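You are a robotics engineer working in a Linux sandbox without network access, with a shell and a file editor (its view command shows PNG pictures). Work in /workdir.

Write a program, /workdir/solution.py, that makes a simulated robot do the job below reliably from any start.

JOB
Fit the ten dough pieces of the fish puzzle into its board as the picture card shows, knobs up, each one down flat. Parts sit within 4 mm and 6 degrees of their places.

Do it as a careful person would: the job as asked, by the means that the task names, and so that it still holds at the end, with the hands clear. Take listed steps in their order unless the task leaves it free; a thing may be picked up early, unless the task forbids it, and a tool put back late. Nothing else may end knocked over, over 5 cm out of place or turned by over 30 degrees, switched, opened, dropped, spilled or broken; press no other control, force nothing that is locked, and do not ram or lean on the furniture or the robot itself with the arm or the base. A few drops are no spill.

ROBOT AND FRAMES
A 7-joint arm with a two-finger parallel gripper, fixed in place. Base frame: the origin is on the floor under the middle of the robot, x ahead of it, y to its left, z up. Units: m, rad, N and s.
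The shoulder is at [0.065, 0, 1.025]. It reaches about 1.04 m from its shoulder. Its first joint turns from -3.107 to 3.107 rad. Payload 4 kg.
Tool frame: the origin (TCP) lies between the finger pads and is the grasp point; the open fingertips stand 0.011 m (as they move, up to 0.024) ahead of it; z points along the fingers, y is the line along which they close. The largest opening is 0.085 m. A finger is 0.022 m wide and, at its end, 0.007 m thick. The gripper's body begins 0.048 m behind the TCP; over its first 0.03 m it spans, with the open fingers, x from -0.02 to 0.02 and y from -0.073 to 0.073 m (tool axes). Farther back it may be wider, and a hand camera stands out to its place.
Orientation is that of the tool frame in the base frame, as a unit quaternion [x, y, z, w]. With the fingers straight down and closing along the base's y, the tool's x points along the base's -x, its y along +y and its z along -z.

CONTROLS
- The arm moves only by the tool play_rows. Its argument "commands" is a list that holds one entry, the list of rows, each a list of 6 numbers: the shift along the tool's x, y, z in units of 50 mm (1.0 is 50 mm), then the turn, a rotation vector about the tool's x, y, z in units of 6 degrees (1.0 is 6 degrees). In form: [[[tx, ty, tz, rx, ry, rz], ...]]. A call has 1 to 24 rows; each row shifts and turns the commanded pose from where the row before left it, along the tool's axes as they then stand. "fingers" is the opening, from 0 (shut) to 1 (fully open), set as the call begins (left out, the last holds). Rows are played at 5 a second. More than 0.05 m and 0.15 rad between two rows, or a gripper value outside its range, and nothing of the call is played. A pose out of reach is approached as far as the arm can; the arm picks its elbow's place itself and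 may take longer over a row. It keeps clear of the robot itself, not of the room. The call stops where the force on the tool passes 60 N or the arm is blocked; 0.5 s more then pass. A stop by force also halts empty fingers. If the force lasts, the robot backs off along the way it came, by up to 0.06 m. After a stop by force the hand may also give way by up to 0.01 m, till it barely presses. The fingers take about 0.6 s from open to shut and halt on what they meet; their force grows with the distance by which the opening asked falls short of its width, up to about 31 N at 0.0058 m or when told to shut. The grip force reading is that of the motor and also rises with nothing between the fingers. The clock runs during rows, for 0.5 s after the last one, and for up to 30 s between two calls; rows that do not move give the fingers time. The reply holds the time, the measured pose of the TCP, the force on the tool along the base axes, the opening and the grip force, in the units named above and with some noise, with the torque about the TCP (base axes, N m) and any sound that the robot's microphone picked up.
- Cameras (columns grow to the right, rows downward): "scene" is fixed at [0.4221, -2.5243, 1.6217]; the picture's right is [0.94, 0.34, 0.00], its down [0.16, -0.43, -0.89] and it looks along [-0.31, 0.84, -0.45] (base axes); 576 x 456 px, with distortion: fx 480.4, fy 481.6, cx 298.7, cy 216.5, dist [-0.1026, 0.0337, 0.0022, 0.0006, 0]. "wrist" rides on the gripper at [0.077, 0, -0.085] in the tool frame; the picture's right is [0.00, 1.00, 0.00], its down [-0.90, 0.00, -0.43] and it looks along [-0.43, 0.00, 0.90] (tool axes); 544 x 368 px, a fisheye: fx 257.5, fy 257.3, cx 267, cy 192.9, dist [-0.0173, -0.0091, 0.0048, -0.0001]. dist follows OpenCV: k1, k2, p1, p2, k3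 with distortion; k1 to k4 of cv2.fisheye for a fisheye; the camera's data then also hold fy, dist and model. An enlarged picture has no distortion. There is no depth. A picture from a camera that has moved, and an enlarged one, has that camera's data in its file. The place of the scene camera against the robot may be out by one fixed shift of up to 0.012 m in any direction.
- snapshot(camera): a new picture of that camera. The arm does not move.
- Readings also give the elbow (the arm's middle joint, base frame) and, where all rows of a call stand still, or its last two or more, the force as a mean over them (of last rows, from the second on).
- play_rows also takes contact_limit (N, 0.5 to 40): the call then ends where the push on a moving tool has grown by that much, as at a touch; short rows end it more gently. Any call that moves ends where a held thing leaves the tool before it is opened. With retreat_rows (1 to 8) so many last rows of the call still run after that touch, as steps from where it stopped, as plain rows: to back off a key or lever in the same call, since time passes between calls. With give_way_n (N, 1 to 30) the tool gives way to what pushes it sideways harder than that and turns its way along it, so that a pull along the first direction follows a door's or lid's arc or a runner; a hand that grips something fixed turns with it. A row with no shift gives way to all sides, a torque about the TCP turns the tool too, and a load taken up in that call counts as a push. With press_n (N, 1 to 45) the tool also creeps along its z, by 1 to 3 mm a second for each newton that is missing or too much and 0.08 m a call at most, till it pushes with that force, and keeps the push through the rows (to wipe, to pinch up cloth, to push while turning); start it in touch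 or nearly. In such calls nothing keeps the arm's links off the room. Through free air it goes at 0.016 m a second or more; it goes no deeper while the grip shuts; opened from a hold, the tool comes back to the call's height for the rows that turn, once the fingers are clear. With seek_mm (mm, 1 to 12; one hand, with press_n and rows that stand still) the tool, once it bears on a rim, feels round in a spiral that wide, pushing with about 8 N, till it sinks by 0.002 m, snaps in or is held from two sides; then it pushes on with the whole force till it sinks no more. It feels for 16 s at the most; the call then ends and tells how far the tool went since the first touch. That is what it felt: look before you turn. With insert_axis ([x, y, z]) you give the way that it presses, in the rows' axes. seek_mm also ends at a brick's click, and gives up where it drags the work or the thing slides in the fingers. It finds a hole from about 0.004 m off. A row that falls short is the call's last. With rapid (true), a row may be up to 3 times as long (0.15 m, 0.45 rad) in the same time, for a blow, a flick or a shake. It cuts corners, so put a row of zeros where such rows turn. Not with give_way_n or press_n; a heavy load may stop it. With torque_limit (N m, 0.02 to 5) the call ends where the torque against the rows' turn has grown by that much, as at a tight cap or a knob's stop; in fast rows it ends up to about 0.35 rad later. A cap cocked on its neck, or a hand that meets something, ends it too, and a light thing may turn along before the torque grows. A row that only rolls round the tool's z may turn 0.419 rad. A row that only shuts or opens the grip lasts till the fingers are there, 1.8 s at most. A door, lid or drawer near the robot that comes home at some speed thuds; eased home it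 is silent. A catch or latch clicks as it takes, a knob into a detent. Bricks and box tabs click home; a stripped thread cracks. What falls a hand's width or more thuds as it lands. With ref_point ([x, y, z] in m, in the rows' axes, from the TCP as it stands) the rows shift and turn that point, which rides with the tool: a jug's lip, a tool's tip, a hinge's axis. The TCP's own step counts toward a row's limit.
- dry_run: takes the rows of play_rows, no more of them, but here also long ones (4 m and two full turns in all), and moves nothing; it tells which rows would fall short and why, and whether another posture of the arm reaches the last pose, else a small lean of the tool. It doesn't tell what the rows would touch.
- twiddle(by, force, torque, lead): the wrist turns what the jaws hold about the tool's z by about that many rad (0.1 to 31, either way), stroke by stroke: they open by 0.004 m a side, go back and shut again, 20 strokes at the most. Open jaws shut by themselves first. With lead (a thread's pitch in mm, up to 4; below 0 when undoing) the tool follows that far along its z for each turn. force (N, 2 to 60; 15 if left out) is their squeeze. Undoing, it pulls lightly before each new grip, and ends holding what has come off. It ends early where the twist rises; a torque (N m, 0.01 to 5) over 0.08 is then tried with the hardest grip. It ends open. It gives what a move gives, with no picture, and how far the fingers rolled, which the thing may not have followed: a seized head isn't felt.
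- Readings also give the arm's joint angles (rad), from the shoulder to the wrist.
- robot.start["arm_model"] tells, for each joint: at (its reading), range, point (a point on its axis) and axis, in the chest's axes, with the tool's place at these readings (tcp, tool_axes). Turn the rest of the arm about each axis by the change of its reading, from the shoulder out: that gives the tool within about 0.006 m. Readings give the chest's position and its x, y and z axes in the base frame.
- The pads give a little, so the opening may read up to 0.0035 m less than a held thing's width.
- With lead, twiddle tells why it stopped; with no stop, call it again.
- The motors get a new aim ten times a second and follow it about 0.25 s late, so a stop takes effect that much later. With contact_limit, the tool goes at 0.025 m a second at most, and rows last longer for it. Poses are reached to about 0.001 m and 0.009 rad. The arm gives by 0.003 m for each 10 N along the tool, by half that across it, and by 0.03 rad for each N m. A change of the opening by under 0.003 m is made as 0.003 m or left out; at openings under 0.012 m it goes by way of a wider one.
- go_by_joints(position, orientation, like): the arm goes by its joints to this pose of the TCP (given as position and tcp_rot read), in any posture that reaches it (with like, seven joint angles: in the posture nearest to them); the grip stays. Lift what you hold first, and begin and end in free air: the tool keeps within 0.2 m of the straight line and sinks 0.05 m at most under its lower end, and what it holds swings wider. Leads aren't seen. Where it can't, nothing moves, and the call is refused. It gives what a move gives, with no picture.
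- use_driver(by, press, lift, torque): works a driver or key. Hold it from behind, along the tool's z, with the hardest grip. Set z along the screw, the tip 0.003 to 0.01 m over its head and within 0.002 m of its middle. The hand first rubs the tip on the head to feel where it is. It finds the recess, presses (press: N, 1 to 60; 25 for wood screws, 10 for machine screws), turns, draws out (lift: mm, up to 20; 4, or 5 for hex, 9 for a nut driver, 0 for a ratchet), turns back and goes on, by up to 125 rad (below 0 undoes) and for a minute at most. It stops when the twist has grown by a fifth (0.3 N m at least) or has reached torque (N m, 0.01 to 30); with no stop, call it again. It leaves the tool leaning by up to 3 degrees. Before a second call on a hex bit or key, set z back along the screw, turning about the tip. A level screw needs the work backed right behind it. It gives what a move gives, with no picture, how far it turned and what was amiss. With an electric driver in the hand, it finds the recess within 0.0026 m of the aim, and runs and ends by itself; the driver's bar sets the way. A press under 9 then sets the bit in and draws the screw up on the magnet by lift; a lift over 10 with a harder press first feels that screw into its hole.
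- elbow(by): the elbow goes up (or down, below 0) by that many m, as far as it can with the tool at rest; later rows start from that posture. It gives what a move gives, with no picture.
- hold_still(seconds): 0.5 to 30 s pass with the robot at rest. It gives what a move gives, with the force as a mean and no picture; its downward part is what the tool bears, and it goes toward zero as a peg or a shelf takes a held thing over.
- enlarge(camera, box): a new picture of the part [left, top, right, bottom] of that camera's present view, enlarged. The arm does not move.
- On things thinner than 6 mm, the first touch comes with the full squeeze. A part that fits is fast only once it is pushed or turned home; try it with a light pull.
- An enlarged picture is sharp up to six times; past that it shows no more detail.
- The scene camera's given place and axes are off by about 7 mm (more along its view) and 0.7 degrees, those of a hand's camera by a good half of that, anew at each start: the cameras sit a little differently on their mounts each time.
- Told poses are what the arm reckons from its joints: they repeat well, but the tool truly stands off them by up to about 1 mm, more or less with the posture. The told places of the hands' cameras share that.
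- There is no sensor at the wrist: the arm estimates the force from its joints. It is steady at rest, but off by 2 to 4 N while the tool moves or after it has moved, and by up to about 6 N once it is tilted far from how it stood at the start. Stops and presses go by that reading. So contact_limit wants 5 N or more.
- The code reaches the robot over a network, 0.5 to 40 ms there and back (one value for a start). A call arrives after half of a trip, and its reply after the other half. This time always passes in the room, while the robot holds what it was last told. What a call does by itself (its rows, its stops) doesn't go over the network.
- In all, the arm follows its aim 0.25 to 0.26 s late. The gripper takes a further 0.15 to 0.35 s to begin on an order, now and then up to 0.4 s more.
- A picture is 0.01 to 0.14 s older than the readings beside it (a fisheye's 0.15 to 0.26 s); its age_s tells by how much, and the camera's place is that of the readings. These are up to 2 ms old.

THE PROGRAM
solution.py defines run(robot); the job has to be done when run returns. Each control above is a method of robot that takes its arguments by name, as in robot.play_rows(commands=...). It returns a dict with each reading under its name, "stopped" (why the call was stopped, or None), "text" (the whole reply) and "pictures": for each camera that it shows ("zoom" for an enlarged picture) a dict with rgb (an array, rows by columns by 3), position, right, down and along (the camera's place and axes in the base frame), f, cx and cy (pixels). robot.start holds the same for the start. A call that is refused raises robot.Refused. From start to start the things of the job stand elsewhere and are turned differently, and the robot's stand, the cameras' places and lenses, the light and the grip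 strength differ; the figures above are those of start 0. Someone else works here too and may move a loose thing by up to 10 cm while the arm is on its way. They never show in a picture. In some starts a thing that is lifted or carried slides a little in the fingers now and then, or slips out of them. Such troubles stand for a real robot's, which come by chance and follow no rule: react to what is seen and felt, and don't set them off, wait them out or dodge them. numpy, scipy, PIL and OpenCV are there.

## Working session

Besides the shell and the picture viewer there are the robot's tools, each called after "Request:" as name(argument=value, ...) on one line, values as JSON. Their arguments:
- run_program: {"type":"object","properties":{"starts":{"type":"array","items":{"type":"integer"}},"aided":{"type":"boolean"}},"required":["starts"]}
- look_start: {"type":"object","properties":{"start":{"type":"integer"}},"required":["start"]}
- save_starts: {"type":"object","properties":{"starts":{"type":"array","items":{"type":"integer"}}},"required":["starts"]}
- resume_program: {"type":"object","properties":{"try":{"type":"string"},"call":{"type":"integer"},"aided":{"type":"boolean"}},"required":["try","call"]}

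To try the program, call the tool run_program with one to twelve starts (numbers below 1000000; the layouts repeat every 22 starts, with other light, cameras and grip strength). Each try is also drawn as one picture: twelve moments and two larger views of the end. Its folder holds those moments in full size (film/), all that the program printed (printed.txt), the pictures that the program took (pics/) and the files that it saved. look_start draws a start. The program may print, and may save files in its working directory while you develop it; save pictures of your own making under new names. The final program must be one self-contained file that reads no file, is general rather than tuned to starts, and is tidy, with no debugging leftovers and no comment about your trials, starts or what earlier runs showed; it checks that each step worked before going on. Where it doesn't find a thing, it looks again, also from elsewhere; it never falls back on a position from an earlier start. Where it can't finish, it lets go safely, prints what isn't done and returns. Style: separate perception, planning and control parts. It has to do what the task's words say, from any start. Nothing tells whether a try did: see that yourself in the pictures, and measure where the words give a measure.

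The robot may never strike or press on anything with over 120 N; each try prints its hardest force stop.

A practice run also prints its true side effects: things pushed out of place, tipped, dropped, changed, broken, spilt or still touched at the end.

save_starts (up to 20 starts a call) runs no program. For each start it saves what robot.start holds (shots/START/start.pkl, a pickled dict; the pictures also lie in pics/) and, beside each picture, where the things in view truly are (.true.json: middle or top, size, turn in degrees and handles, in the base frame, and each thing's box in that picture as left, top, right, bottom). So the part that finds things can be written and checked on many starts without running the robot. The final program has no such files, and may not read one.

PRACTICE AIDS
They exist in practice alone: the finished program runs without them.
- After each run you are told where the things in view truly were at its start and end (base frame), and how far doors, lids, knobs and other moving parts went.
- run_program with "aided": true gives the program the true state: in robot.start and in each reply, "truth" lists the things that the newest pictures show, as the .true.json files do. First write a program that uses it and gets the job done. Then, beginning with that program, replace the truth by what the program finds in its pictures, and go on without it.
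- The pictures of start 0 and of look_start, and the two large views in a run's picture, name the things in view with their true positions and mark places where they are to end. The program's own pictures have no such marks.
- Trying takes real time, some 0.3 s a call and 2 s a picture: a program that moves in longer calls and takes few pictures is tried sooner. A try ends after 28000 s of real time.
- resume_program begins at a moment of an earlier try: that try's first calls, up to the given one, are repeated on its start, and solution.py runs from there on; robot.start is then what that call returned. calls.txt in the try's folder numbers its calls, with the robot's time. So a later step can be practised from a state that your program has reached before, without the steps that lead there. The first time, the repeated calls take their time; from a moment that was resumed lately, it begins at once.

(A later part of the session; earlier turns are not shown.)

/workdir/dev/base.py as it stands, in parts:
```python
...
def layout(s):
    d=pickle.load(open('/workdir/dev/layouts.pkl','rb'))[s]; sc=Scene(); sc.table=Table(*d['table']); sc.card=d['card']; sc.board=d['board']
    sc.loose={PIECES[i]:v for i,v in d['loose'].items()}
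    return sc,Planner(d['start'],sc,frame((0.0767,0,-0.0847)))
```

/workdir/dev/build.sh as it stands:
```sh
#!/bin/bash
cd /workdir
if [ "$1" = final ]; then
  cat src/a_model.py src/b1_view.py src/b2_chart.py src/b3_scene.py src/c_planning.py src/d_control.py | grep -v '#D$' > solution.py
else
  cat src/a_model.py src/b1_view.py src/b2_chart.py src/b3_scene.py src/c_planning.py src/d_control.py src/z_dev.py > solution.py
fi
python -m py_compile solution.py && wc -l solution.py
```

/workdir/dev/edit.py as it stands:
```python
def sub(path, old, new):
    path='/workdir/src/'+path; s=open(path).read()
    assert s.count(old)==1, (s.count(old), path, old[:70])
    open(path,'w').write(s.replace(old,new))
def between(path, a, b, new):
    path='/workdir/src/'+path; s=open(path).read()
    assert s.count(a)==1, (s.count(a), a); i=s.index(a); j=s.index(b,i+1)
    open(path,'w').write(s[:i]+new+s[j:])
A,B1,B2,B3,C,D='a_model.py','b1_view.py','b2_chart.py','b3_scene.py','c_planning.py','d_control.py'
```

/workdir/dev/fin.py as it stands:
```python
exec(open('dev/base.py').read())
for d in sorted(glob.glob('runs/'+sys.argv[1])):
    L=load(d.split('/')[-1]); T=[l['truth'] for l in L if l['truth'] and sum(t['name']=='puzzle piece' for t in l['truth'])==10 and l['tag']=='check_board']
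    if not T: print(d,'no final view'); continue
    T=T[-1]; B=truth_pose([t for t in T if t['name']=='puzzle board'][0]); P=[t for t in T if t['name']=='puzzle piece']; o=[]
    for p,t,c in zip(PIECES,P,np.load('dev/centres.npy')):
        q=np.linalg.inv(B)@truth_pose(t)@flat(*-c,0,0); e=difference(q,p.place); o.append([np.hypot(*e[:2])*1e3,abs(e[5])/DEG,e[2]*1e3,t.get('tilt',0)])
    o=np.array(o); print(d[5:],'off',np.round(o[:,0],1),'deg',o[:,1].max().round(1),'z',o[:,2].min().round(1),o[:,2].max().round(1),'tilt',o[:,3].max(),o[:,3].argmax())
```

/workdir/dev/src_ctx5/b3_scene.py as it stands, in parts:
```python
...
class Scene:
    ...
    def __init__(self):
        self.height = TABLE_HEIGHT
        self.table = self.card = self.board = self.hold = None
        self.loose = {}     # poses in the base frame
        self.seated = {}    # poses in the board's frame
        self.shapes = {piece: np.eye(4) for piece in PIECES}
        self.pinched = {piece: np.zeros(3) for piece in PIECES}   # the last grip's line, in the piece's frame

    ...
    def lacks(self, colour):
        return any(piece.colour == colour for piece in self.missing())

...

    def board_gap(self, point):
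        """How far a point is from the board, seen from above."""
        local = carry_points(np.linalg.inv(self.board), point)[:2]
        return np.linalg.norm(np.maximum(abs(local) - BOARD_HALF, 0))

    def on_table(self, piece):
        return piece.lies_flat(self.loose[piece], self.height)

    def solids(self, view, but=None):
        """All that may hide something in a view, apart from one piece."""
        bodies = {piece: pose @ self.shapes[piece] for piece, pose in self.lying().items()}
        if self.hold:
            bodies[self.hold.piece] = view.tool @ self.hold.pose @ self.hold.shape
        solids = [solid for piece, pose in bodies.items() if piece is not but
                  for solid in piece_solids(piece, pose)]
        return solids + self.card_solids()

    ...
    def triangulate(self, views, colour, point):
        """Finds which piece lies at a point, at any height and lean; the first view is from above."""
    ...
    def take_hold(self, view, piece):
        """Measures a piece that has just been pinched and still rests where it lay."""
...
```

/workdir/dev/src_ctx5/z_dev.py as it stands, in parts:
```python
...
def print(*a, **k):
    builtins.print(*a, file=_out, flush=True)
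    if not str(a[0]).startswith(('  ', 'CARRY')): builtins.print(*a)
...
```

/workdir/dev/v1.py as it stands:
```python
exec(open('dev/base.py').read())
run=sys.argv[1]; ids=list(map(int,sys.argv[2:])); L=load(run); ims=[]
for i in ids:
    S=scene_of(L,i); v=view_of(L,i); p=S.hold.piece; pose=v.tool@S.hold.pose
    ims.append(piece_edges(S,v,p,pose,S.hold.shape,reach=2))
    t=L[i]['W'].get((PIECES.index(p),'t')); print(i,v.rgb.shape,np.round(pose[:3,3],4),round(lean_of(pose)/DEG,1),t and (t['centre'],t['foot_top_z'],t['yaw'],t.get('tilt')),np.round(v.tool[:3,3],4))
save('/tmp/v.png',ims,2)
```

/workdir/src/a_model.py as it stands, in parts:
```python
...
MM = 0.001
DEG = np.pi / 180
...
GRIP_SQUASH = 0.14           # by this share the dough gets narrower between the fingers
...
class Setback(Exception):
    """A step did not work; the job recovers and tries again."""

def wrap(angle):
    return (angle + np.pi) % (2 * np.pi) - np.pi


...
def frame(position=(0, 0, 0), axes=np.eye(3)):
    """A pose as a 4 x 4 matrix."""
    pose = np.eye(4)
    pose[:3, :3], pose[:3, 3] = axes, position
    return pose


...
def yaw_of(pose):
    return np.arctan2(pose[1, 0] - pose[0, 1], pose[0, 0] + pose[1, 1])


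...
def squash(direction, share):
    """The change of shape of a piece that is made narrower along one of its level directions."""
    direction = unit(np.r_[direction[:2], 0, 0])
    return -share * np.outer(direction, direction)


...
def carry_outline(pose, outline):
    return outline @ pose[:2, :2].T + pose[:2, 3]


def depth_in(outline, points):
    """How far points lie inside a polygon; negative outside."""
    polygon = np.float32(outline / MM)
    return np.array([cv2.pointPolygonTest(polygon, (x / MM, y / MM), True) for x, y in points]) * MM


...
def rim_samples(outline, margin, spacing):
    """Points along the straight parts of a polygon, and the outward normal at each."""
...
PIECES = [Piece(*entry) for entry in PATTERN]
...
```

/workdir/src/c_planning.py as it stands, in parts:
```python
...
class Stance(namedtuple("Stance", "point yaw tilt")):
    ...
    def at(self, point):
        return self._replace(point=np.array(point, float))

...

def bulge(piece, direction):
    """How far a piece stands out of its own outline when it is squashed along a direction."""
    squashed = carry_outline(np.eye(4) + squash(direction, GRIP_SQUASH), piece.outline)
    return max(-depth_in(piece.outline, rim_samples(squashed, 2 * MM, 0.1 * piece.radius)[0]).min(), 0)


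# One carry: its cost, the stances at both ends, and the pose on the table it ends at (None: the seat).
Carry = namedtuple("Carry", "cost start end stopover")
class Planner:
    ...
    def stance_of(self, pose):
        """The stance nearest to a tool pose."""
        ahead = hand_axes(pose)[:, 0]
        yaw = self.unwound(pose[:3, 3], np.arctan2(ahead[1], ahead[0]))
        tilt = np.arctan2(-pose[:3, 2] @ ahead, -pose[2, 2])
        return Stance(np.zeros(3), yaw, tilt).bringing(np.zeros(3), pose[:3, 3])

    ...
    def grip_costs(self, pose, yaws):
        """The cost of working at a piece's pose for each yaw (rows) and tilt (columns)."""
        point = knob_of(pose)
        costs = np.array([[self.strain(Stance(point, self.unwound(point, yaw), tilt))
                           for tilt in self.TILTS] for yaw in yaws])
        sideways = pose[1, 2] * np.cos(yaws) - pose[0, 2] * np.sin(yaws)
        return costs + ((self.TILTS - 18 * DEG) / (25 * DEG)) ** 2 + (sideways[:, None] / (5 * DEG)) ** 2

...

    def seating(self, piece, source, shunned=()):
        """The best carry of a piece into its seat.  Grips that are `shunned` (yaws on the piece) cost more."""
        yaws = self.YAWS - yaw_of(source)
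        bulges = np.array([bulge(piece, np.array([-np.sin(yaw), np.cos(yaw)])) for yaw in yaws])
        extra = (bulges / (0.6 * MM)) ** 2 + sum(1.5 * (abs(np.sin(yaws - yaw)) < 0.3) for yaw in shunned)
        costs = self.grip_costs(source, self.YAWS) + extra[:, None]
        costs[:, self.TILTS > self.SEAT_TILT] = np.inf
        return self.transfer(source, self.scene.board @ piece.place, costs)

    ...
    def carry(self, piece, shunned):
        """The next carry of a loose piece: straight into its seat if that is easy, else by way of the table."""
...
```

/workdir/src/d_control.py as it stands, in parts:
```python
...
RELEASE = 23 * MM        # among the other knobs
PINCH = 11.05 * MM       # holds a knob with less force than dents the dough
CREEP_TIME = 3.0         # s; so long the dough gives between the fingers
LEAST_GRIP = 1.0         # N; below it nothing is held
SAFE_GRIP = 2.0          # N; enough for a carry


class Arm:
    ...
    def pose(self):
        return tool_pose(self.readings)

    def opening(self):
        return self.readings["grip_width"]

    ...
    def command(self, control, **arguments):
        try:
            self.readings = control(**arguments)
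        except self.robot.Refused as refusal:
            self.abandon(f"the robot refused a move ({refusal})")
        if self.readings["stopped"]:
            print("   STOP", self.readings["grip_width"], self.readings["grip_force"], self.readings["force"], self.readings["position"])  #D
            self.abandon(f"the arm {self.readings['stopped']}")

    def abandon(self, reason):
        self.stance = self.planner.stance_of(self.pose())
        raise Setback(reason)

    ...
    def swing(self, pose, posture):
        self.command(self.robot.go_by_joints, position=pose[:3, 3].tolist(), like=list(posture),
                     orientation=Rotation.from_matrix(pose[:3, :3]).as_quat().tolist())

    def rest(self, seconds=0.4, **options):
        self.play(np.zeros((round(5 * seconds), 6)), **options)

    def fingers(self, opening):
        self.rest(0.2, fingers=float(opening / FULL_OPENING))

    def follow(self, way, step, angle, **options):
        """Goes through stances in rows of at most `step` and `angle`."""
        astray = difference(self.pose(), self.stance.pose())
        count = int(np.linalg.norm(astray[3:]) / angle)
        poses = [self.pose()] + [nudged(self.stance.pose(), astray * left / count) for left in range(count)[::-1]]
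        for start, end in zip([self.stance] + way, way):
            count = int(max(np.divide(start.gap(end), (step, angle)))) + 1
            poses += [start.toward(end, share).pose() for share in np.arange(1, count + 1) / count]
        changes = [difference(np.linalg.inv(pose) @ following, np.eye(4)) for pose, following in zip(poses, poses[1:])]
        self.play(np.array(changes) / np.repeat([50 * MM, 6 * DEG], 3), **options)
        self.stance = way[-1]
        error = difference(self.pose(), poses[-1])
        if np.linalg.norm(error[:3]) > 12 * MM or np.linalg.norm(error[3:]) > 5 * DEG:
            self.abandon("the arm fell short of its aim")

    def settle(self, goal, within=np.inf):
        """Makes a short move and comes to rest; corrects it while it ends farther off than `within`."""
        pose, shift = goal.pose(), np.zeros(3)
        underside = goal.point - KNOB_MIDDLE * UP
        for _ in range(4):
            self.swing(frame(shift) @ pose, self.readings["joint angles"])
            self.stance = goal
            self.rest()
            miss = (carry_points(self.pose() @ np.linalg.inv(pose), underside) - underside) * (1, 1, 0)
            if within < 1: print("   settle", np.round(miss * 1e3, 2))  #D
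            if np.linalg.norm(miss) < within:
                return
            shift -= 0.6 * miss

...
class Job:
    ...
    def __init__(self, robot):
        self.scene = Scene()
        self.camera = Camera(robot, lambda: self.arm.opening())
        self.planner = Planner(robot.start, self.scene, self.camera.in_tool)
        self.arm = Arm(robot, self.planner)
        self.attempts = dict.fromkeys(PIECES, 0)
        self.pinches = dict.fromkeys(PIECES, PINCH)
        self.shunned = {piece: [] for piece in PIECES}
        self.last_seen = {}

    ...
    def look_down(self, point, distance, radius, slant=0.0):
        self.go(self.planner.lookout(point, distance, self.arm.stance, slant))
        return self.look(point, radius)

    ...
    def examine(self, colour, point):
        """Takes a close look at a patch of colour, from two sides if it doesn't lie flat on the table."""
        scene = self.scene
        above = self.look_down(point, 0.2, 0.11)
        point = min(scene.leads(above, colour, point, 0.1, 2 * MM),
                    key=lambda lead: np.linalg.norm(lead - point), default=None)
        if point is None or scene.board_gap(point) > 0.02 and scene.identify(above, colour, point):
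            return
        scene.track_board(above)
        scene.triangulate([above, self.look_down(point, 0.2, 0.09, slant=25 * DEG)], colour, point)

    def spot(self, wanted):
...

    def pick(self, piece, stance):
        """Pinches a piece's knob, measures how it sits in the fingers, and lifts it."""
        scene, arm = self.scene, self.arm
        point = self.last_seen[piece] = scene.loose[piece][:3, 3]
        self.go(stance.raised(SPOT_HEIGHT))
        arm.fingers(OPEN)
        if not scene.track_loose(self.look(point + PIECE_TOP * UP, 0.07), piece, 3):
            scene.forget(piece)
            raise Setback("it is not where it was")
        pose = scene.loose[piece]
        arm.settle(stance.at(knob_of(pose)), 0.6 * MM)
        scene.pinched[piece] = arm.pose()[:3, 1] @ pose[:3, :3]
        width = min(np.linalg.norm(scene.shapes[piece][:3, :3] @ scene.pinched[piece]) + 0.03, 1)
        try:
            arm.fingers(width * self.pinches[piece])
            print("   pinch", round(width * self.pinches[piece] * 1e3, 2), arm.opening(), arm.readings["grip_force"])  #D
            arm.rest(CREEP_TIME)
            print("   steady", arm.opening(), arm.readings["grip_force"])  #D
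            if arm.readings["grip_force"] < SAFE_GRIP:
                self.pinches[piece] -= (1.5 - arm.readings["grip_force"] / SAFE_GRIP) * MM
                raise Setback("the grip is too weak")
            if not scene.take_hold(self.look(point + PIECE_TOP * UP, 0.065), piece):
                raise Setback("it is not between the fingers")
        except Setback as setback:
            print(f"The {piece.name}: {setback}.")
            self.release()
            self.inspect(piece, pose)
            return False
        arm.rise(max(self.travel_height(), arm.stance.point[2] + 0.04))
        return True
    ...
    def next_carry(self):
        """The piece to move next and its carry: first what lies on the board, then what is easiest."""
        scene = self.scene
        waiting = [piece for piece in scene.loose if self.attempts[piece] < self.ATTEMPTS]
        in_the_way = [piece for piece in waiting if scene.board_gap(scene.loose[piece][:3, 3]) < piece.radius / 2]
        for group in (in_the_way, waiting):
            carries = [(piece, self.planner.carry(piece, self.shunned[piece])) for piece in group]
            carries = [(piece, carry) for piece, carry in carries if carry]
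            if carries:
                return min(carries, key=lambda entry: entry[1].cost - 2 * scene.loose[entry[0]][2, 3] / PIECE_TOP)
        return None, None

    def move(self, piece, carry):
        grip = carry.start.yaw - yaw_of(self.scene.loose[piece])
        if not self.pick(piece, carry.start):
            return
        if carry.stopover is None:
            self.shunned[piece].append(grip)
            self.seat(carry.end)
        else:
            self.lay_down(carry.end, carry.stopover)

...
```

View /tmp/v.png

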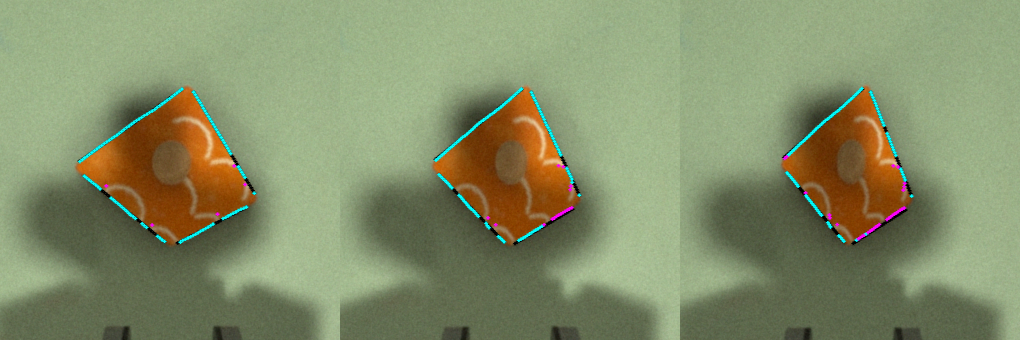

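```bash
cd /workdir && cp -r src dev/src_ctx6 && python - <<'EOF'
exec(open('dev/edit.py').read())
# --- adaptive pinch
sub(D,'''PINCH = 11.05 * MM       # holds a knob with less force than dents the dough
''','''PINCH = 10.8 * MM        # on a knob; adjusted from grip to grip
''')
sub(D,'''SAFE_GRIP = 2.0          # N; enough for a carry
''','''SAFE_GRIP = 2.0          # N; enough for a carry
GOOD_GRIP = 4.0          # N; firm, and still less than dents the dough
''')
sub(D,'''        self.pinches = dict.fromkeys(PIECES, PINCH)
''','''        self.pinch = PINCH
        self.tighter = dict.fromkeys(PIECES, 0.0)
''')
between(D,'''    def pick(self, piece, stance):''','''        """Pinches a piece's knob, measures''','''    def squeeze(self, piece):
        """Closes the fingers on a knob, and learns from the force how far to close them next time."""
        width = min(self.scene.width(piece, self.scene.pinched[piece]) + 0.03, 1)
        self.arm.fingers(width * (self.pinch - self.tighter[piece]))
        print("   pinch", round(width * (self.pinch - self.tighter[piece]) * 1e3, 2), self.arm.opening(), self.arm.readings["grip_force"])  #D
        self.arm.rest(CREEP_TIME)
        force = self.arm.readings["grip_force"]
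        print("   steady", self.arm.opening(), force)  #D
        if width == 1 and not self.tighter[piece] and LEAST_GRIP < force < 2 * GOOD_GRIP:
            self.pinch += 0.3 * MM * np.clip(force - GOOD_GRIP, -1.5, 1.5)
        if force < SAFE_GRIP:
            self.tighter[piece] += (1.5 - force / SAFE_GRIP) * MM
            raise Setback("the grip is too weak")

    def pick(self, piece, stance):
''')
between(D,'''        width = min(np.linalg.norm(scene.shapes[piece]''','''            if not scene.take_hold(''','''        try:
            self.squeeze(piece)
''')
sub(B3,'''    def board_gap(self, point):''','''    def width(self, piece, direction):
        """The share of its width along a direction that a piece has kept."""
        return np.linalg.norm(self.shapes[piece][:3, :3] @ direction)

    def board_gap(self, point):''')
# --- grips across a dent
between(C,'def bulge(piece, direction):','# One carry:','''def bulge(piece, shape, direction):
    """How far a piece of some shape stands out of its own outline when it is squashed along a direction."""
    squashed = carry_outline(shape + squash(direction, GRIP_SQUASH), piece.outline)
    return max(-depth_in(piece.outline, rim_samples(squashed, 2 * MM, 0.1 * piece.radius)[0]).min(), 0)


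''')
between(C,'''    def seating(self, piece, source, shunned=()):''','''        costs[:, self.TILTS > self.SEAT_TILT]''','''    def closing_lines(self, pose):
        """The line along which the fingers close for each yaw, in the frame of a piece at a pose."""
        yaws = self.YAWS - yaw_of(pose)
        return np.c_[-np.sin(yaws), np.cos(yaws), np.zeros(len(yaws))]

    def pick_costs(self, piece, source):
        """Like the grip costs; a grip that would deepen a dent costs more."""
        widths = np.array([self.scene.width(piece, line) for line in self.closing_lines(source)])
        return self.grip_costs(source, self.YAWS) + (widths.max() - widths[:, None]) / 0.08

    def seating(self, piece, source, shunned=()):
        """The best carry of a piece into its seat.  Closing lines that are `shunned` cost more."""
        lines = self.closing_lines(source)
        bulges = np.array([bulge(piece, self.scene.shapes[piece], line) for line in lines])
        extra = ((bulges - bulges.min()) / (0.6 * MM)) ** 2 + sum(1.5 * (abs(lines @ line) > 0.95) for line in shunned)
        costs = self.pick_costs(piece, source) + extra[:, None]
''')
sub(C,'''        costs = self.grip_costs(source, self.YAWS)
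        options = []''','''        costs = self.pick_costs(piece, source)
        options = []''')
between(D,'''    def move(self, piece, carry):''','''            self.seat(carry.end)''','''    def move(self, piece, carry):
        if not self.pick(piece, carry.start):
            return
        if carry.stopover is None:
            self.shunned[piece].append(self.scene.pinched[piece])
''')
# --- blocked seats
sub(B3,'''        self.shapes = {piece''','''        self.strays = []    # colour and place of each patch that could not be told
        self.shapes = {piece''')
sub(B3,'''    def solids(self, view, but=None):''','''    def blocked(self, piece):
        """Whether another piece, known or not, may lie on a piece's seat."""
        seat = carry_outline(self.board @ piece.place, piece.outline)
        discs = [(point, 40 * MM) for colour, point in self.strays if self.lacks(colour)]
        discs += [(pose[:3, 3], other.radius) for other, pose in self.loose.items()
                  if other is not piece and not self.on_table(other)]
        return any(depth_in(seat, [centre[:2]])[0] > -radius for centre, radius in discs)

    def solids(self, view, but=None):''')
sub(D,'''        scene.triangulate([above, self.look_down(point, 0.2, 0.09, slant=25 * DEG)], colour, point)
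''','''        if not scene.triangulate([above, self.look_down(point, 0.2, 0.09, slant=25 * DEG)], colour, point):
            scene.strays.append((colour, point))
''')
sub(D,'''            carries = [(piece, carry) for piece, carry in carries if carry]
''','''            carries = [(piece, carry) for piece, carry in carries
                       if carry and (carry.stopover is not None or not scene.blocked(piece))]
''')
# --- refusals and wording
sub(A,'''def wrap(angle):''','''class Refusal(Setback):
    """The robot would not make a move."""


def wrap(angle):''')
sub(D,'''            self.abandon(f"the robot refused a move ({refusal})")''','''            self.abandon(Refusal(f"the robot refused a move ({refusal})"))''')
sub(D,'''            self.abandon(f"the arm {self.readings['stopped']}")

    def abandon(self, reason):
        self.stance = self.planner.stance_of(self.pose())
        raise Setback(reason)''','''            self.abandon(Setback(f"a move was cut short ({self.readings['stopped']})"))

    def abandon(self, setback):
        self.stance = self.planner.stance_of(self.pose())
        raise setback''')
sub(D,'''self.abandon("the arm fell short of its aim")''','''self.abandon(Setback("the arm fell short of its aim"))''')
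sub(D,'''            self.swing(frame(shift) @ pose, self.readings["joint angles"])
            self.stance = goal
''','''            aim = goal.at(goal.point + shift)
            try:
                self.swing(aim.pose(), self.readings["joint angles"])
            except Refusal:
                print("   REFUSED settle")  #D
                self.follow([aim], 8 * MM, 2 * DEG)
            self.stance = goal
''')
EOF
dev/build.sh && cat > /tmp/t.py <<'EOF'
exec(open('dev/base.py').read())
for s in (0,5,13):
    sc,pl=layout(s)
    for p in list(sc.loose)[:10]:
        L=pl.closing_lines(sc.loose[p]); b=np.array([bulge(p,np.eye(4),l) for l in L])
        c=pl.carry(p,[]); print(p.name[:9],round(b.min()*1e3,2),round(c.cost,1),end='; ')
    print()
EOF
python /tmp/t.py
```

```text
1811 solution.py
yellow he 0.07 2.1; red upper 0.07 0.9; blue lowe 0.21 1.0; orange up 0.13 0.2; pink lowe 0.21 1.0; green rea 0.16 1.4; purple up 0.32 0.6; orange lo 0.35 1.4; blue top  0.07 0.4; red belly 0.03 1.4; 
yellow he 0.03 0.2; red upper 0.0 1.9; blue lowe 0.08 1.9; orange up 0.13 0.2; pink lowe 0.0 1.8; green rea 0.12 0.0; purple up 0.19 0.1; orange lo 0.18 1.2; blue top  0.08 1.0; red belly 0.08 1.0; 
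yellow he 0.03 7.7; red upper 0.0 1.2; blue lowe 0.08 0.3; orange up 0.21 0.9; pink lowe 0.0 2.1; green rea 0.08 0.9; purple up 0.19 5.8; orange lo 0.3 0.5; blue top  0.09 0.2; red belly 0.03 0.6; 
```

```bash
cd /workdir && python - <<'EOF'
exec(open('dev/edit.py').read())
sub(C,'''        extra = ((bulges - bulges.min()) / (0.6 * MM)) ** 2 + sum(1.5 * (abs(lines @ line) > 0.95) for line in shunned)
''','''        extra = (bulges ** 2 - bulges.min() ** 2) / (0.6 * MM) ** 2
        extra += sum(1.5 * (abs(lines @ line) > 0.95) for line in shunned)
''')
EOF
dev/build.sh
```

```text
1812 solution.py
```

Request:
run_program(starts=[0,13,17,18,19,20,21], aided=true)

```text
start 0: the program ran to its end; ended at 1273 s after 1238 calls; force stops 0; side effects: none; picture: runs/045_start0/film.png
truly, at the start (base frame, m): puzzle board middle [0.47, 0.436, 0.738], turned -43.0 degrees; puzzle piece middle [0.701, 0.204, 0.747], turned -49.0 degrees; puzzle piece middle [0.408, 0.248, 0.747], turned -160.0 degrees; puzzle piece middle [0.459, 0.137, 0.747], turned 34.0 degrees; puzzle piece middle [0.308, 0.74, 0.747], turned 21.0 degrees; puzzle piece middle [0.532, 0.074, 0.747], turned -75.0 degrees; puzzle piece middle [0.222, 0.676, 0.747], turned 166.0 degrees; puzzle piece middle [0.56, 0.203, 0.747], turned 51.0 degrees; puzzle piece middle [0.212, 0.435, 0.747], turned 80.0 degrees; puzzle piece middle [0.629, 0.29, 0.747], turned -131.0 degrees; puzzle piece middle [0.089, 0.548, 0.747], turned 162.0 degrees
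truly, at the end (base frame, m): puzzle board middle [0.47, 0.436, 0.738], turned -43.0 degrees; puzzle piece middle [0.402, 0.5, 0.755], turned -42.0 degrees; puzzle piece middle [0.458, 0.487, 0.755], turned -42.0 degrees; puzzle piece middle [0.421, 0.447, 0.755], turned -43.0 degrees; puzzle piece middle [0.493, 0.452, 0.755], turned -43.0 degrees; puzzle piece middle [0.458, 0.413, 0.755], turned -43.0 degrees; puzzle piece middle [0.213, 0.47, 0.747], turned -69.0 degrees; puzzle piece middle [0.56, 0.388, 0.755], turned -42.0 degrees; puzzle piece middle [0.522, 0.349, 0.755], turned -43.0 degrees; puzzle piece middle [0.528, 0.478, 0.755], turned -43.0 degrees; puzzle piece middle [0.429, 0.381, 0.755], turned -44.0 degrees; picture card middle [0.612, 0.7, 0.858], turned -44.0 degrees
truly, parts that move: top drawer slides from 0 (shut) to 475 (open) mm: 0 at the start, 0 to 0 on the way, 0 at the end; mini oven door turns from 0 (shut) to 88 (open) degrees: -0 at the start, -0 to -0 on the way, -0 at the end; second drawer slides from 0 (shut) to 475 (open) mm: 0 at the start, 0 to 0 on the way, 0 at the end
The orange upper middle: it is not where it was.
The red upper front: a move was cut short (stopped in row 20: the held thing left the tool; the commanded pose is now the measured one).
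The green rear: it has slid in the fingers.
The green rear: it has slid in the fingers.
The green rear: it has slid in the fingers.
The green rear: it catches on an edge.
The green rear: a move was cut short (stopped in row 1: the held thing left the tool; the commanded pose is now the measured one).
The green rear: it has slid in the fingers.
The green rear: a move was cut short (stopped in row 14: the held thing left the tool; the commanded pose is now the measured one).
The green rear: a move was cut short (the held thing left the tool; the commanded pose is now the measured one).
The green rear: it has slid in the fingers.
The green rear: it has slid in the fingers.
The green rear: it has slid in the fingers.
The green rear: it has slid in the fingers.
The red upper front: a move was cut short (stopped in row 1: the held thing left the tool; the commanded pose is now the measured one).
The red upper front: a move was cut short (stopped in row 1: the held thing left the tool; the commanded pose is now the measured one).
The red upper front: a move was cut short (stopped in row 1: the held thing left the tool; the commanded pose is now the measured one).
Not in place: green rear.
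calls 1238 pics 244 real 663 attempts [1, 6, 1, 2, 1, 12, 1, 1, 1, 1]
worst offset [1.23 1.81]

start 13: the program ran to its end; ended at 1065 s after 922 calls; force stops 0; side effects: none; picture: runs/045_start13/film.png
truly, at the start (base frame, m): puzzle board middle [0.589, 0.47, 0.738], turned -43.0 degrees; puzzle piece middle [0.852, 0.279, 0.747], turned 132.0 degrees; puzzle piece middle [0.38, 0.405, 0.747], turned 163.0 degrees; puzzle piece middle [0.666, 0.132, 0.747], turned -113.0 degrees; puzzle piece middle [0.456, 0.729, 0.747], turned 34.0 degrees; puzzle piece middle [0.501, 0.223, 0.747], turned 132.0 degrees; puzzle piece middle [0.375, 0.627, 0.747], turned 48.0 degrees; puzzle piece middle [0.691, 0.28, 0.747], turned 115.0 degrees; puzzle piece middle [0.266, 0.473, 0.747], turned -94.0 degrees; puzzle piece middle [0.756, 0.208, 0.747], turned -29.0 degrees; puzzle piece middle [0.338, 0.536, 0.747], turned -178.0 degrees
truly, at the end (base frame, m): puzzle board middle [0.589, 0.47, 0.738], turned -43.0 degrees; puzzle piece middle [0.521, 0.535, 0.755], turned -43.0 degrees; puzzle piece middle [0.578, 0.522, 0.755], turned -44.0 degrees; puzzle piece middle [0.54, 0.481, 0.755], turned -43.0 degrees; puzzle piece middle [0.614, 0.488, 0.755], turned -43.0 degrees; puzzle piece middle [0.576, 0.447, 0.755], turned -43.0 degrees; puzzle piece middle [0.627, 0.438, 0.755], turned -43.0 degrees; puzzle piece middle [0.679, 0.422, 0.755], turned -43.0 degrees; puzzle piece middle [0.64, 0.383, 0.755], turned -43.0 degrees; puzzle piece middle [0.649, 0.514, 0.755], turned -42.0 degrees; puzzle piece middle [0.548, 0.414, 0.755], turned -42.0 degrees; picture card middle [0.846, 0.594, 0.858], turned -46.0 degrees
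The blue top fin: a move was cut short (stopped in row 16: the held thing left the tool; the commanded pose is now the measured one).
The green rear: a move was cut short (stopped in row 5: the held thing left the tool; the commanded pose is now the measured one).
The orange upper middle: a move was cut short (stopped in row 10: the held thing left the tool; the commanded pose is now the measured one).
The red upper front: a move was cut short (stopped in row 2: the held thing left the tool; the commanded pose is now the measured one).
The orange upper middle: a move was cut short (stopped in row 17: the held thing left the tool; the commanded pose is now the measured one).
The purple upper tail: a move was cut short (the held thing left the tool; the commanded pose is now the measured one).
The purple upper tail: a move was cut short (stopped in row 4: the held thing left the tool; the commanded pose is now the measured one).
The yellow head: a move was cut short (stopped in row 5: the held thing left the tool; the commanded pose is now the measured one).
The yellow head: a move was cut short (stopped in row 12: the held thing left the tool; the commanded pose is now the measured one).
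All ten pieces are down flat in their places.
calls 922 pics 192 real 559 attempts [4, 2, 1, 4, 1, 2, 4, 1, 3, 1]
worst offset [1.95 0.69]

start 17: the program ran to its end; ended at 509 s after 488 calls; force stops 0; side effects: none; picture: runs/045_start17/film.png
truly, at the start (base frame, m): puzzle board middle [0.476, 0.441, 0.738], turned -40.0 degrees; puzzle piece middle [0.754, 0.37, 0.747], turned 18.0 degrees; puzzle piece middle [0.232, 0.418, 0.747], turned -146.0 degrees; puzzle piece middle [0.537, 0.093, 0.747], turned 141.0 degrees; puzzle piece middle [0.241, 0.756, 0.747], turned 156.0 degrees; puzzle piece middle [0.302, 0.276, 0.747], turned 90.0 degrees; puzzle piece middle [0.328, 0.629, 0.747], turned 102.0 degrees; puzzle piece middle [0.414, 0.237, 0.747], turned 144.0 degrees; puzzle piece middle [0.095, 0.543, 0.747], turned 125.0 degrees; puzzle piece middle [0.478, 0.183, 0.747], turned -73.0 degrees; puzzle piece middle [0.232, 0.531, 0.747], turned -60.0 degrees
truly, at the end (base frame, m): puzzle board middle [0.476, 0.441, 0.738], turned -40.0 degrees; puzzle piece middle [0.406, 0.501, 0.755], turned -39.0 degrees; puzzle piece middle [0.464, 0.491, 0.755], turned -40.0 degrees; puzzle piece middle [0.428, 0.449, 0.755], turned -39.0 degrees; puzzle piece middle [0.502, 0.458, 0.755], turned -40.0 degrees; puzzle piece middle [0.467, 0.418, 0.755], turned -38.0 degrees; puzzle piece middle [0.517, 0.41, 0.755], turned -39.0 degrees; puzzle piece middle [0.571, 0.397, 0.755], turned -40.0 degrees; puzzle piece middle [0.533, 0.357, 0.755], turned -39.0 degrees; puzzle piece middle [0.534, 0.487, 0.755], turned -40.0 degrees; puzzle piece middle [0.44, 0.384, 0.755], turned -40.0 degrees; picture card middle [0.653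, 0.637, 0.858], turned -39.0 degrees
The blue top fin: a move was cut short (stopped in row 1: the held thing left the tool; the commanded pose is now the measured one).
The blue lower front: a move was cut short (stopped in row 1: the held thing left the tool; the commanded pose is now the measured one).
All ten pieces are down flat in their places.
calls 488 pics 101 real 290 attempts [1, 1, 2, 1, 1, 1, 1, 1, 2, 1]
worst offset [2.1  1.15]

start 18: the program ran to its end; ended at 500 s after 504 calls; force stops 0; side effects: none; picture: runs/045_start18/film.png
truly, at the start (base frame, m): puzzle board middle [0.519, 0.375, 0.738], turned -44.0 degrees; puzzle piece middle [0.694, 0.233, 0.747], turned -13.0 degrees; puzzle piece middle [0.286, 0.304, 0.747], turned 31.0 degrees; puzzle piece middle [0.78, 0.167, 0.747], turned 45.0 degrees; puzzle piece middle [0.397, 0.66, 0.747], turned -61.0 degrees; puzzle piece middle [0.439, 0.198, 0.747], turned -30.0 degrees; puzzle piece middle [0.328, 0.515, 0.747], turned -15.0 degrees; puzzle piece middle [0.615, 0.02, 0.747], turned -167.0 degrees; puzzle piece middle [0.256, 0.411, 0.747], turned -16.0 degrees; puzzle piece middle [0.527, 0.109, 0.747], turned 149.0 degrees; puzzle piece middle [0.173, 0.492, 0.747], turned -76.0 degrees
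truly, at the end (base frame, m): puzzle board middle [0.519, 0.375, 0.738], turned -44.0 degrees; puzzle piece middle [0.453, 0.44, 0.755], turned -44.0 degrees; puzzle piece middle [0.51, 0.425, 0.755], turned -44.0 degrees; puzzle piece middle [0.47, 0.386, 0.755], turned -44.0 degrees; puzzle piece middle [0.544, 0.39, 0.755], turned -46.0 degrees; puzzle piece middle [0.506, 0.35, 0.755], turned -44.0 degrees; puzzle piece middle [0.556, 0.34, 0.755], turned -45.0 degrees; puzzle piece middle [0.608, 0.324, 0.755], turned -46.0 degrees; puzzle piece middle [0.567, 0.286, 0.755], turned -45.0 degrees; puzzle piece middle [0.58, 0.417, 0.755], turned -44.0 degrees; puzzle piece middle [0.476, 0.32, 0.755], turned -44.0 degrees; picture card middle [0.771, 0.507, 0.858], turned -51.0 degrees
truly, parts that move: top drawer slides from 0 (shut) to 475 (open) mm: 0 at the start, 0 to 0 on the way, 0 at the end; mini oven door turns from 0 (shut) to 88 (open) degrees: -0 at the start, -0 to -0 on the way, -0 at the end
All ten pieces are down flat in their places.
calls 504 pics 107 real 293 attempts [1, 1, 1, 1, 1, 1, 1, 1, 1, 1]
worst offset [1.98 1.41]

start 19: the program ran to its end; ended at 728 s after 691 calls; force stops 0; side effects: none; picture: runs/045_start19/film.png
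truly, at the start (base frame, m): puzzle board middle [0.552, 0.39, 0.738], turned -44.0 degrees; puzzle piece middle [0.645, 0.128, 0.747], turned 54.0 degrees; puzzle piece middle [0.341, 0.289, 0.747], turned 145.0 degrees; puzzle piece middle [0.473, 0.134, 0.747], turned -97.0 degrees; puzzle piece middle [0.326, 0.697, 0.747], turned 162.0 degrees; puzzle piece middle [0.403, 0.2, 0.747], turned -66.0 degrees; puzzle piece middle [0.291, 0.495, 0.747], turned -59.0 degrees; puzzle piece middle [0.757, 0.192, 0.747], turned -150.0 degrees; puzzle piece middle [0.244, 0.375, 0.747], turned -141.0 degrees; puzzle piece middle [0.596, 0.036, 0.747], turned -173.0 degrees; puzzle piece middle [0.272, 0.597, 0.747], turned 162.0 degrees
truly, at the end (base frame, m): puzzle board middle [0.552, 0.39, 0.738], turned -44.0 degrees; puzzle piece middle [0.484, 0.455, 0.755], turned -44.0 degrees; puzzle piece middle [0.54, 0.441, 0.755], turned -43.0 degrees; puzzle piece middle [0.503, 0.402, 0.755], turned -43.0 degrees; puzzle piece middle [0.574, 0.404, 0.755], turned -46.0 degrees; puzzle piece middle [0.538, 0.368, 0.755], turned -43.0 degrees; puzzle piece middle [0.588, 0.356, 0.755], turned -44.0 degrees; puzzle piece middle [0.64, 0.341, 0.755], turned -43.0 degrees; puzzle piece middle [0.601, 0.301, 0.755], turned -43.0 degrees; puzzle piece middle [0.611, 0.432, 0.755], turned -44.0 degrees; puzzle piece middle [0.51, 0.336, 0.755], turned -44.0 degrees; picture card middle [0.693, 0.608, 0.858], turned -43.0 degrees
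The yellow head: it catches on an edge.
The blue lower front: the grip is too weak.
The red belly fin: a move was cut short (stopped in row 6: the held thing left the tool; the commanded pose is now the measured one).
The pink lower middle: a move was cut short (stopped in row 5: the held thing left the tool; the commanded pose is now the measured one).
The red belly fin: a move was cut short (stopped in row 1: the held thing left the tool; the commanded pose is now the measured one).
All ten pieces are down flat in their places.
calls 691 pics 127 real 383 attempts [2, 1, 2, 1, 2, 1, 1, 1, 1, 3]
worst offset [2.44 2.01]

start 20: the program ran to its end; ended at 491 s after 483 calls; force stops 0; side effects: none; picture: runs/045_start20/film.png
truly, at the start (base frame, m): puzzle board middle [0.555, 0.39, 0.738], turned -46.0 degrees; puzzle piece middle [0.875, 0.312, 0.747], turned -165.0 degrees; puzzle piece middle [0.45, 0.58, 0.747], turned -9.0 degrees; puzzle piece middle [0.772, 0.11, 0.747], turned -38.0 degrees; puzzle piece middle [0.31, 0.613, 0.747], turned 166.0 degrees; puzzle piece middle [0.399, 0.306, 0.747], turned -47.0 degrees; puzzle piece middle [0.297, 0.456, 0.747], turned 142.0 degrees; puzzle piece middle [0.714, 0.224, 0.747], turned 61.0 degrees; puzzle piece middle [0.502, 0.184, 0.747], turned 152.0 degrees; puzzle piece middle [0.653, 0.069, 0.747], turned 76.0 degrees; puzzle piece middle [0.237, 0.51, 0.747], turned -97.0 degrees
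truly, at the end (base frame, m): puzzle board middle [0.555, 0.39, 0.738], turned -46.0 degrees; puzzle piece middle [0.491, 0.459, 0.755], turned -46.0 degrees; puzzle piece middle [0.547, 0.443, 0.755], turned -46.0 degrees; puzzle piece middle [0.508, 0.405, 0.755], turned -46.0 degrees; puzzle piece middle [0.58, 0.405, 0.755], turned -45.0 degrees; puzzle piece middle [0.542, 0.368, 0.755], turned -46.0 degrees; puzzle piece middle [0.591, 0.355, 0.755], turned -46.0 degrees; puzzle piece middle [0.643, 0.337, 0.755], turned -46.0 degrees; puzzle piece middle [0.601, 0.301, 0.755], turned -47.0 degrees; puzzle piece middle [0.617, 0.431, 0.755], turned -47.0 degrees; puzzle piece middle [0.511, 0.337, 0.755], turned -46.0 degrees; picture card middle [0.75, 0.575, 0.858], turned -39.0 degrees
The orange lower tail: it is not where it was.
All ten pieces are down flat in their places.
calls 483 pics 101 real 286 attempts [1, 1, 1, 1, 1, 1, 1, 2, 1, 1]
worst offset [1.53 0.99]

start 21: the program ran to its end; ended at 567 s after 542 calls; force stops 0; side effects: none; picture: runs/045_start21/film.png
truly, at the start (base frame, m): puzzle board middle [0.494, 0.369, 0.738], turned -36.0 degrees; puzzle piece middle [0.662, 0.177, 0.747], turned 160.0 degrees; puzzle piece middle [0.302, 0.231, 0.747], turned 64.0 degrees; puzzle piece middle [0.492, 0.018, 0.747], turned -141.0 degrees; puzzle piece middle [0.209, 0.462, 0.747], turned 50.0 degrees; puzzle piece middle [0.416, 0.104, 0.747], turned 43.0 degrees; puzzle piece middle [0.325, 0.535, 0.747], turned 94.0 degrees; puzzle piece middle [0.597, 0.081, 0.747], turned 6.0 degrees; puzzle piece middle [0.212, 0.294, 0.747], turned -127.0 degrees; puzzle piece middle [0.655, 0.012, 0.747], turned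 -115.0 degrees; puzzle piece middle [0.116, 0.348, 0.747], turned 3.0 degrees
truly, at the end (base frame, m): puzzle board middle [0.494, 0.369, 0.738], turned -36.0 degrees; puzzle piece middle [0.419, 0.425, 0.755], turned -36.0 degrees; puzzle piece middle [0.477, 0.418, 0.755], turned -36.0 degrees; puzzle piece middle [0.444, 0.373, 0.755], turned -36.0 degrees; puzzle piece middle [0.517, 0.388, 0.755], turned -35.0 degrees; puzzle piece middle [0.486, 0.346, 0.755], turned -34.0 degrees; puzzle piece middle [0.536, 0.341, 0.755], turned -36.0 degrees; puzzle piece middle [0.59, 0.331, 0.755], turned -36.0 degrees; puzzle piece middle [0.555, 0.29, 0.755], turned -37.0 degrees; puzzle piece middle [0.548, 0.419, 0.755], turned -36.0 degrees; puzzle piece middle [0.46, 0.309, 0.755], turned -34.0 degrees; picture card middle [0.687, 0.546, 0.858], turned -42.0 degrees
truly, parts that move: mini oven door turns from 0 (shut) to 88 (open) degrees: -0 at the start, -0 to -0 on the way, -0 at the end; top drawer slides from 0 (shut) to 475 (open) mm: 0 at the start, 0 to 0 on the way, 0 at the end
The blue lower front: it has slid in the fingers.
The pink lower middle: a move was cut short (stopped in row 5: the held thing left the tool; the commanded pose is now the measured one).
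All ten pieces are down flat in their places.
calls 542 pics 108 real 311 attempts [1, 1, 2, 1, 2, 1, 1, 1, 1, 1]
worst offset [2.21 1.81]
```

```bash
cd /workdir; python dev/fin.py '045*'; for r in runs/045*; do echo $r $(grep -E "^ +(pinch|steady) " $r/out.txt | awk '{if($1=="pinch") printf " %s:%s",$2,$4; else printf ">%s",$3}'); done
```

```text
045_start0 off [  0.8   1.    0.6   1.1   0.1 302.1   0.5   0.8   1.2   0.7] deg 26.0 z -7.8 0.2 tilt 0.0 0
045_start13 off [0.2 1.  0.6 2.2 1.  0.9 0.5 0.3 1.6 0.3] deg 1.0 z 0.2 0.2 tilt 0.0 0
045_start17 off [1.8 1.7 1.  2.8 1.9 1.7 2.5 1.2 1.4 2.1] deg 2.0 z 0.2 0.2 tilt 0.0 0
045_start18 off [1.4 1.6 1.  0.9 2.2 1.4 0.9 2.2 1.4 1.1] deg 2.0 z 0.2 0.2 tilt 0.0 0
045_start19 off [1.5 1.9 0.8 2.9 1.8 1.2 1.6 1.5 0.7 1. ] deg 2.0 z 0.2 0.2 tilt 0.0 0
045_start20 off [0.9 1.5 1.9 0.3 0.5 0.2 0.6 0.7 1.6 0.5] deg 1.0 z 0.2 0.2 tilt 0.0 0
045_start21 off [0.5 0.3 1.  1.  1.7 0.6 1.  0.9 0.8 0.4] deg 2.0 z 0.2 0.2 tilt 0.0 0
runs/045_start0 10.8:7.1>4.0 10.8:6.8>5.1 11.13:6.3>4.2 11.19:7.0>3.6 11.07:5.2>3.7 10.98:4.6>3.4 10.8:7.3>4.8 11.04:6.9>4.1 11.07:5.3>3.4 10.89:2.8>3.4 10.71:8.6 10.71:6.2>4.5 10.86:5.7>3.5 10.71:7.6>4.8 10.95:7.2>3.6 10.83:5.4>3.6 10.71:6.0>4.7 10.92:4.7>4.1 10.67:6.3>3.8 10.92:7.0>4.4 11.04:5.1>4.1 11.07:4.1>3.4 10.89:7.6>4.5
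runs/045_start13 10.8:5.5>3.3 10.59:5.6>3.5 10.44:5.3>4.0 10.44:6.2>4.3 10.53:5.4>4.2 10.59:7.5>4.7 10.8:7.2>4.6 10.98:4.7 10.98:6.0>32.3 10.98:5.4>3.9 10.95:6.7>4.2 9.32:5.3>2.5 9.29:3.3>2.1 11.01:4.9>3.6 10.89:5.0>3.4 10.71:4.7>3.9 10.68:6.6>4.4 10.8:8.1>4.2 10.86:6.1 10.24:4.2>3.1 10.86:7.0>3.2 8.14:5.6>3.1 10.62:6.6>4.0
runs/045_start17 10.8:1.8 10.8:7.2>3.6 10.68:5.7>3.5 10.45:4.1>2.9 10.53:7.0>4.6 10.71:6.6>3.8 10.65:7.7>4.3 10.74:6.0>4.5 10.89:5.2>3.1 10.62:6.8>3.7 10.53:5.3>4.0
runs/045_start18 10.8:6.7>3.7 10.71:6.2>4.0 10.71:4.8>3.3 10.5:5.6>2.8 10.14:7.7>5.3 10.53:5.0>3.5 10.38:6.0>3.7 10.29:4.6>3.3 10.08:5.0>3.0 9.78:7.9>6.1
runs/045_start19 10.8:5.3>3.9 10.77:7.9>4.4 10.89:4.9>4.3 10.98:4.8>4.0 10.98:5.0>3.2 10.74:0.1>0.0 9.24:14.7>7.7 10.74:7.6 10.74:8.1 10.74:6.6>4.5 10.89:5.7>4.6 11.07:5.3>4.3 10.34:3.7>2.1 11.16:4.7>2.6
runs/045_start20 10.8:4.9>2.9 10.47:4.8>3.8 10.41:6.6>3.9 10.38:5.0>3.4 10.2:5.9>3.8 10.14:6.5>3.9 10.11:6.5>3.9 10.08:8.3>4.5 10.23:5.0>3.5 10.08:5.7>4.3
runs/045_start21 10.8:5.0>3.3 10.59:5.2>3.4 10.41:6.0>3.9 10.38:6.1>3.9 10.35:4.9>3.4 10.17:6.1>4.2 10.23:4.9>4.2 10.29:4.8>3.5 10.14:6.1>4.3 10.23:4.7>4.0 10.23:5.8>4.0 10.23:6.0>4.5
```

```bash
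cd /workdir && awk '/CARRY green/{c++} c>=1&&c<=2' runs/045_start0/out.txt | grep -v -E "neighbour|travel|settle" | cut -c1-170 | head -60; grep -E "^CARRY" runs/045_start0/out.txt | awk '{printf "%s %s %s %s| ",$2,$3,$(NF-4),$(NF-3)}'
```

```text
CARRY green rear 1.6 8 False t 246.9
  pic 53 pick call 230 t 253.5
   loose [-0.39 -0.06  0.   -0.   -0.    0.06  0.  ] 0.99 135+0
   pinch 11.19 0.0129 7.0
   steady 0.0119 3.6
  pic 54 pick call 235 t 259.7
   pinched [-0.07 -0.13 -0.03  0.02  0.03 -0.39  0.51] 1.00 119+0
  pic 55 align call 241 t 270.7
   held [ 0.13 -0.03 -0.    0.   -0.   -1.63  0.09] 0.92 108+0
   board [ 0.19 -0.11 -0.19  0.02 -0.01 -0.03] 0.99 141
   align [ 0.08  0.73 32.99 -0.16 -0.3  -2.6 ] seat [-0.52 -0.09  0.47] slide 1.3 3.8
  pic 56 align call 244 t 272.6
   held [-0.19  0.01 -0.    0.    0.   -0.45 -0.07] 0.90 106+0
   board [ 0.29  0.17  0.24  0.04 -0.01 -0.02] 1.0 100
   align [-0.26 -0.16 -0.42 -0.09 -0.15 -0.36] seat [-0.48 -0.07  0.45] slide 1.6 3.5
  pic 57 seat call 249 t 276.1
   held [-0.49  0.12 -0.    0.    0.    0.31 -2.56] 0.58 69+0
   slid [ 3.01 -0.07  3.38 -1.7  14.22 -0.66 -0.97] 0.82 98+0
   half down 0.009742648416581111 3.0 [1.2, 2.0, 1.1]
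  pic 58 align call 252 t 277.9
   held [ 0.28 -0.14  0.    0.   -0.   -0.54  0.51] 1.00 108+0
   board [-0.21 -0.04 -0.29 -0.    0.02  0.01] 1.0 112
   align [-2.77  1.32 12.2   6.74 12.38 -1.04] seat [-0.48 -0.07  0.45] slide 3.3 3.0
The green rear: it has slid in the fingers.
  pic 59 lay_down call 258 t 284.8
   held [ 0.24  0.01  0.    0.   -0.    0.09  0.26] 1.00 108+0
  pic 60 inspect call 269 t 296.6
   confirm green rear [ 0.15  0.52  0.    0.   -0.   -0.53  0.07] 1.00 163+0 [-0.02  0.07  0.71 -0.18 -0.1   0.02  0.5 ] 1.00 163+40
CARRY green rear 1.5 16 False t 296.6
  pic 61 pick call 275 t 304.9
   loose [-0.15  0.15  0.    0.   -0.    0.18 -0.  ] 1.00 120+0
   pinch 11.07 0.0123 5.2
   steady 0.0119 3.7
  pic 62 pick call 280 t 311.6
   pinched [-0.18  0.12  0.    0.05  0.01 -0.07 -0.05] 1.00 112+0
  pic 63 align call 285 t 317.5
   held [-0.05 -0.   -0.   -0.    0.   -0.07 -0.16] 0.98 110+0
   board [ 0.48 -0.29 -0.05 -0.07 -0.03  0.01] 0.8 184
   align [ 1.39 -1.31 33.15 -0.22 -0.18 -0.31] seat [-0.5  -0.12  0.39] slide 1.9 3.3
  pic 64 align call 292 t 322.6
   held [ 0.01  0.02  0.    0.   -0.    0.04  0.25] 1.00 111+0
   board [-0.18  0.35  0.31  0.05 -0.01  0.01] 0.88 151
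   align [ 0.1  -0.58 -0.06  0.07  0.22  0.15] seat [-0.45 -0.1   0.37] slide 1.6 3.6
  pic 65 seat call 303 t 331.1
   held [ 0.09  0.35 -0.    0.   -0.    0.63  0.11] 0.67 65+0
   slid [-0.48  0.05  3.86  1.37 -5.55  0.63 -1.37] 1.00 103+0
   half down 0.006363490265338154 3.4 [-0.4, 1.0, 3.1]
  pic 66 align call 306 t 332.9
   held [-0.06  0.08 -0.    0.    0.   -0.18  0.01] 1.00 103+0
   board [ 0.08 -0.19 -0.17 -0.02 -0.   -0.02] 0.88 166
   align [-2.13  1.03 12.31  2.78  5.26  0.62] seat [-0.49 -0.2   0.36] slide 4.1 3.6
  pic 67 align call 313 t 338.1
   held [ 0.05 -0.12  0.   -0.   -0.    0.07 -0.14] 1.00 103+0
   board [-0.05  0.08  0.01  0.03  0.02  0.02] 0.89 152
   align [-0.13  0.28 -0.15 -1.14  1.11  0.21] seat [-0.47 -0.19  0.36] slide 4.3 3.1
  pic 68 seat call 316 t 339.9
   held [ 0.29  0.11  0.    0.   -0.    0.26 -1.67] 0.52 45+0
   slid [-2.45 -0.1   1.05 -1.83 -7.65 -0.94 -3.9 ] 1.00 102+0
   half down 0.004585514469764448 5.0 [-0.2, 0.7, 5.9]
  pic 69 align call 319 t 341.6
orange upper 0.2 24| blue top 0.5 16| purple upper 0.8 8| red upper 0.9 8| green rear 1.6 8| green rear 1.5 16| orange lower 1.6 0| yellow head 2.0 32| green rear 2.1 16| green rear 2.9 8| green rear 3.1 8| green rear 2.9 8| green rear 2.4 16| green rear 1.0 8| green rear 0.4 8| green rear 1.9 8| green rear 2.3 8| green rear 2.2 8| red upper 5.1 16| red upper 0.1 16| red upper 0.5 16| red upper 0.6 16| red upper 0.7 16| orange upper 1.1 32| blue lower 1.4 8| red belly 1.4 16| pink lower 1.4 16| 
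```

```bash
cd /workdir && awk '/CARRY red upper/{c++} c==1' runs/045_start0/out.txt | grep -v -E "neighbour|travel|settle" | sed '/CARRY green/,$d' | cut -c1-170 | head -30; python dev/v1.py 045_start0 55 56 57 64
```

```text
CARRY red upper front 0.9 8 False t 153.7
  pic 39 pick call 161 t 160.1
   loose [ 0.13 -0.14  0.    0.   -0.   -0.14  0.  ] 0.92 102+0
   pinch 11.13 0.0123 6.3
   steady 0.0119 4.2
  pic 40 pick call 166 t 166.6
   pinched [-0.06  0.75  0.03 -0.   -0.03  0.26  0.21] 0.90 77+0
   STOP 0.0105 0.0 [-1.8, 0.3, 0.7] [0.4451, 0.4209, 0.8292]
The red upper front: a move was cut short (stopped in row 20: the held thing left the tool; the commanded pose is now the measured one).
  pic 41 spot call 176 t 178.9
  pic 42 examine call 180 t 181.8
   board [ 0.16  0.   -0.02 -0.08  0.05 -0.02] 0.96 311
  pic 43 examine call 185 t 187.3
   accept [('red upper front', -36, 0.4, 0.4), ('red belly fin', -127, 0.35, 0.39), ('red upper front', -34, 0.35, 0.35)]
  pic 44 spot call 190 t 198.4
  pic 45 examine call 194 t 202.5
   board [-0.45  0.12  0.24  0.05 -0.04  0.03] 0.96 317
  pic 46 examine call 199 t 210.5
   accept [('red belly fin', -127, 0.35, 0.37), ('red belly fin', 53, 0.36, 0.36), ('red belly fin', -127, 0.36, 0.36)]
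  pic 47 spot call 204 t 221.8
  pic 48 spot call 208 t 225.6
  pic 49 spot call 212 t 229.0
  pic 50 spot call 216 t 233.7
  pic 51 spot call 221 t 241.7
  pic 52 spot call 225 t 246.9
55 (544, 544, 3) [0.51 0.4  0.79] 0.3 ([0.507, 0.403, 0.803], [0.786, 0.82], -45.0, 0) [0.51 0.4  0.83]
56 (544, 544, 3) [0.51 0.4  0.75] 0.1 ([0.507, 0.402, 0.77], [0.752, 0.787], -42.0, 0) [0.51 0.4  0.8 ]
57 (544, 544, 3) [0.51 0.4  0.74] 0.2 ([0.508, 0.402, 0.764], [0.738, 0.791], -44.0, 16) [0.51 0.4  0.79]
64 (544, 544, 3) [0.51 0.4  0.75] 0.2 ([0.507, 0.404, 0.77], [0.753, 0.787], -42.0, 0) [0.5 0.4 0.8]
```

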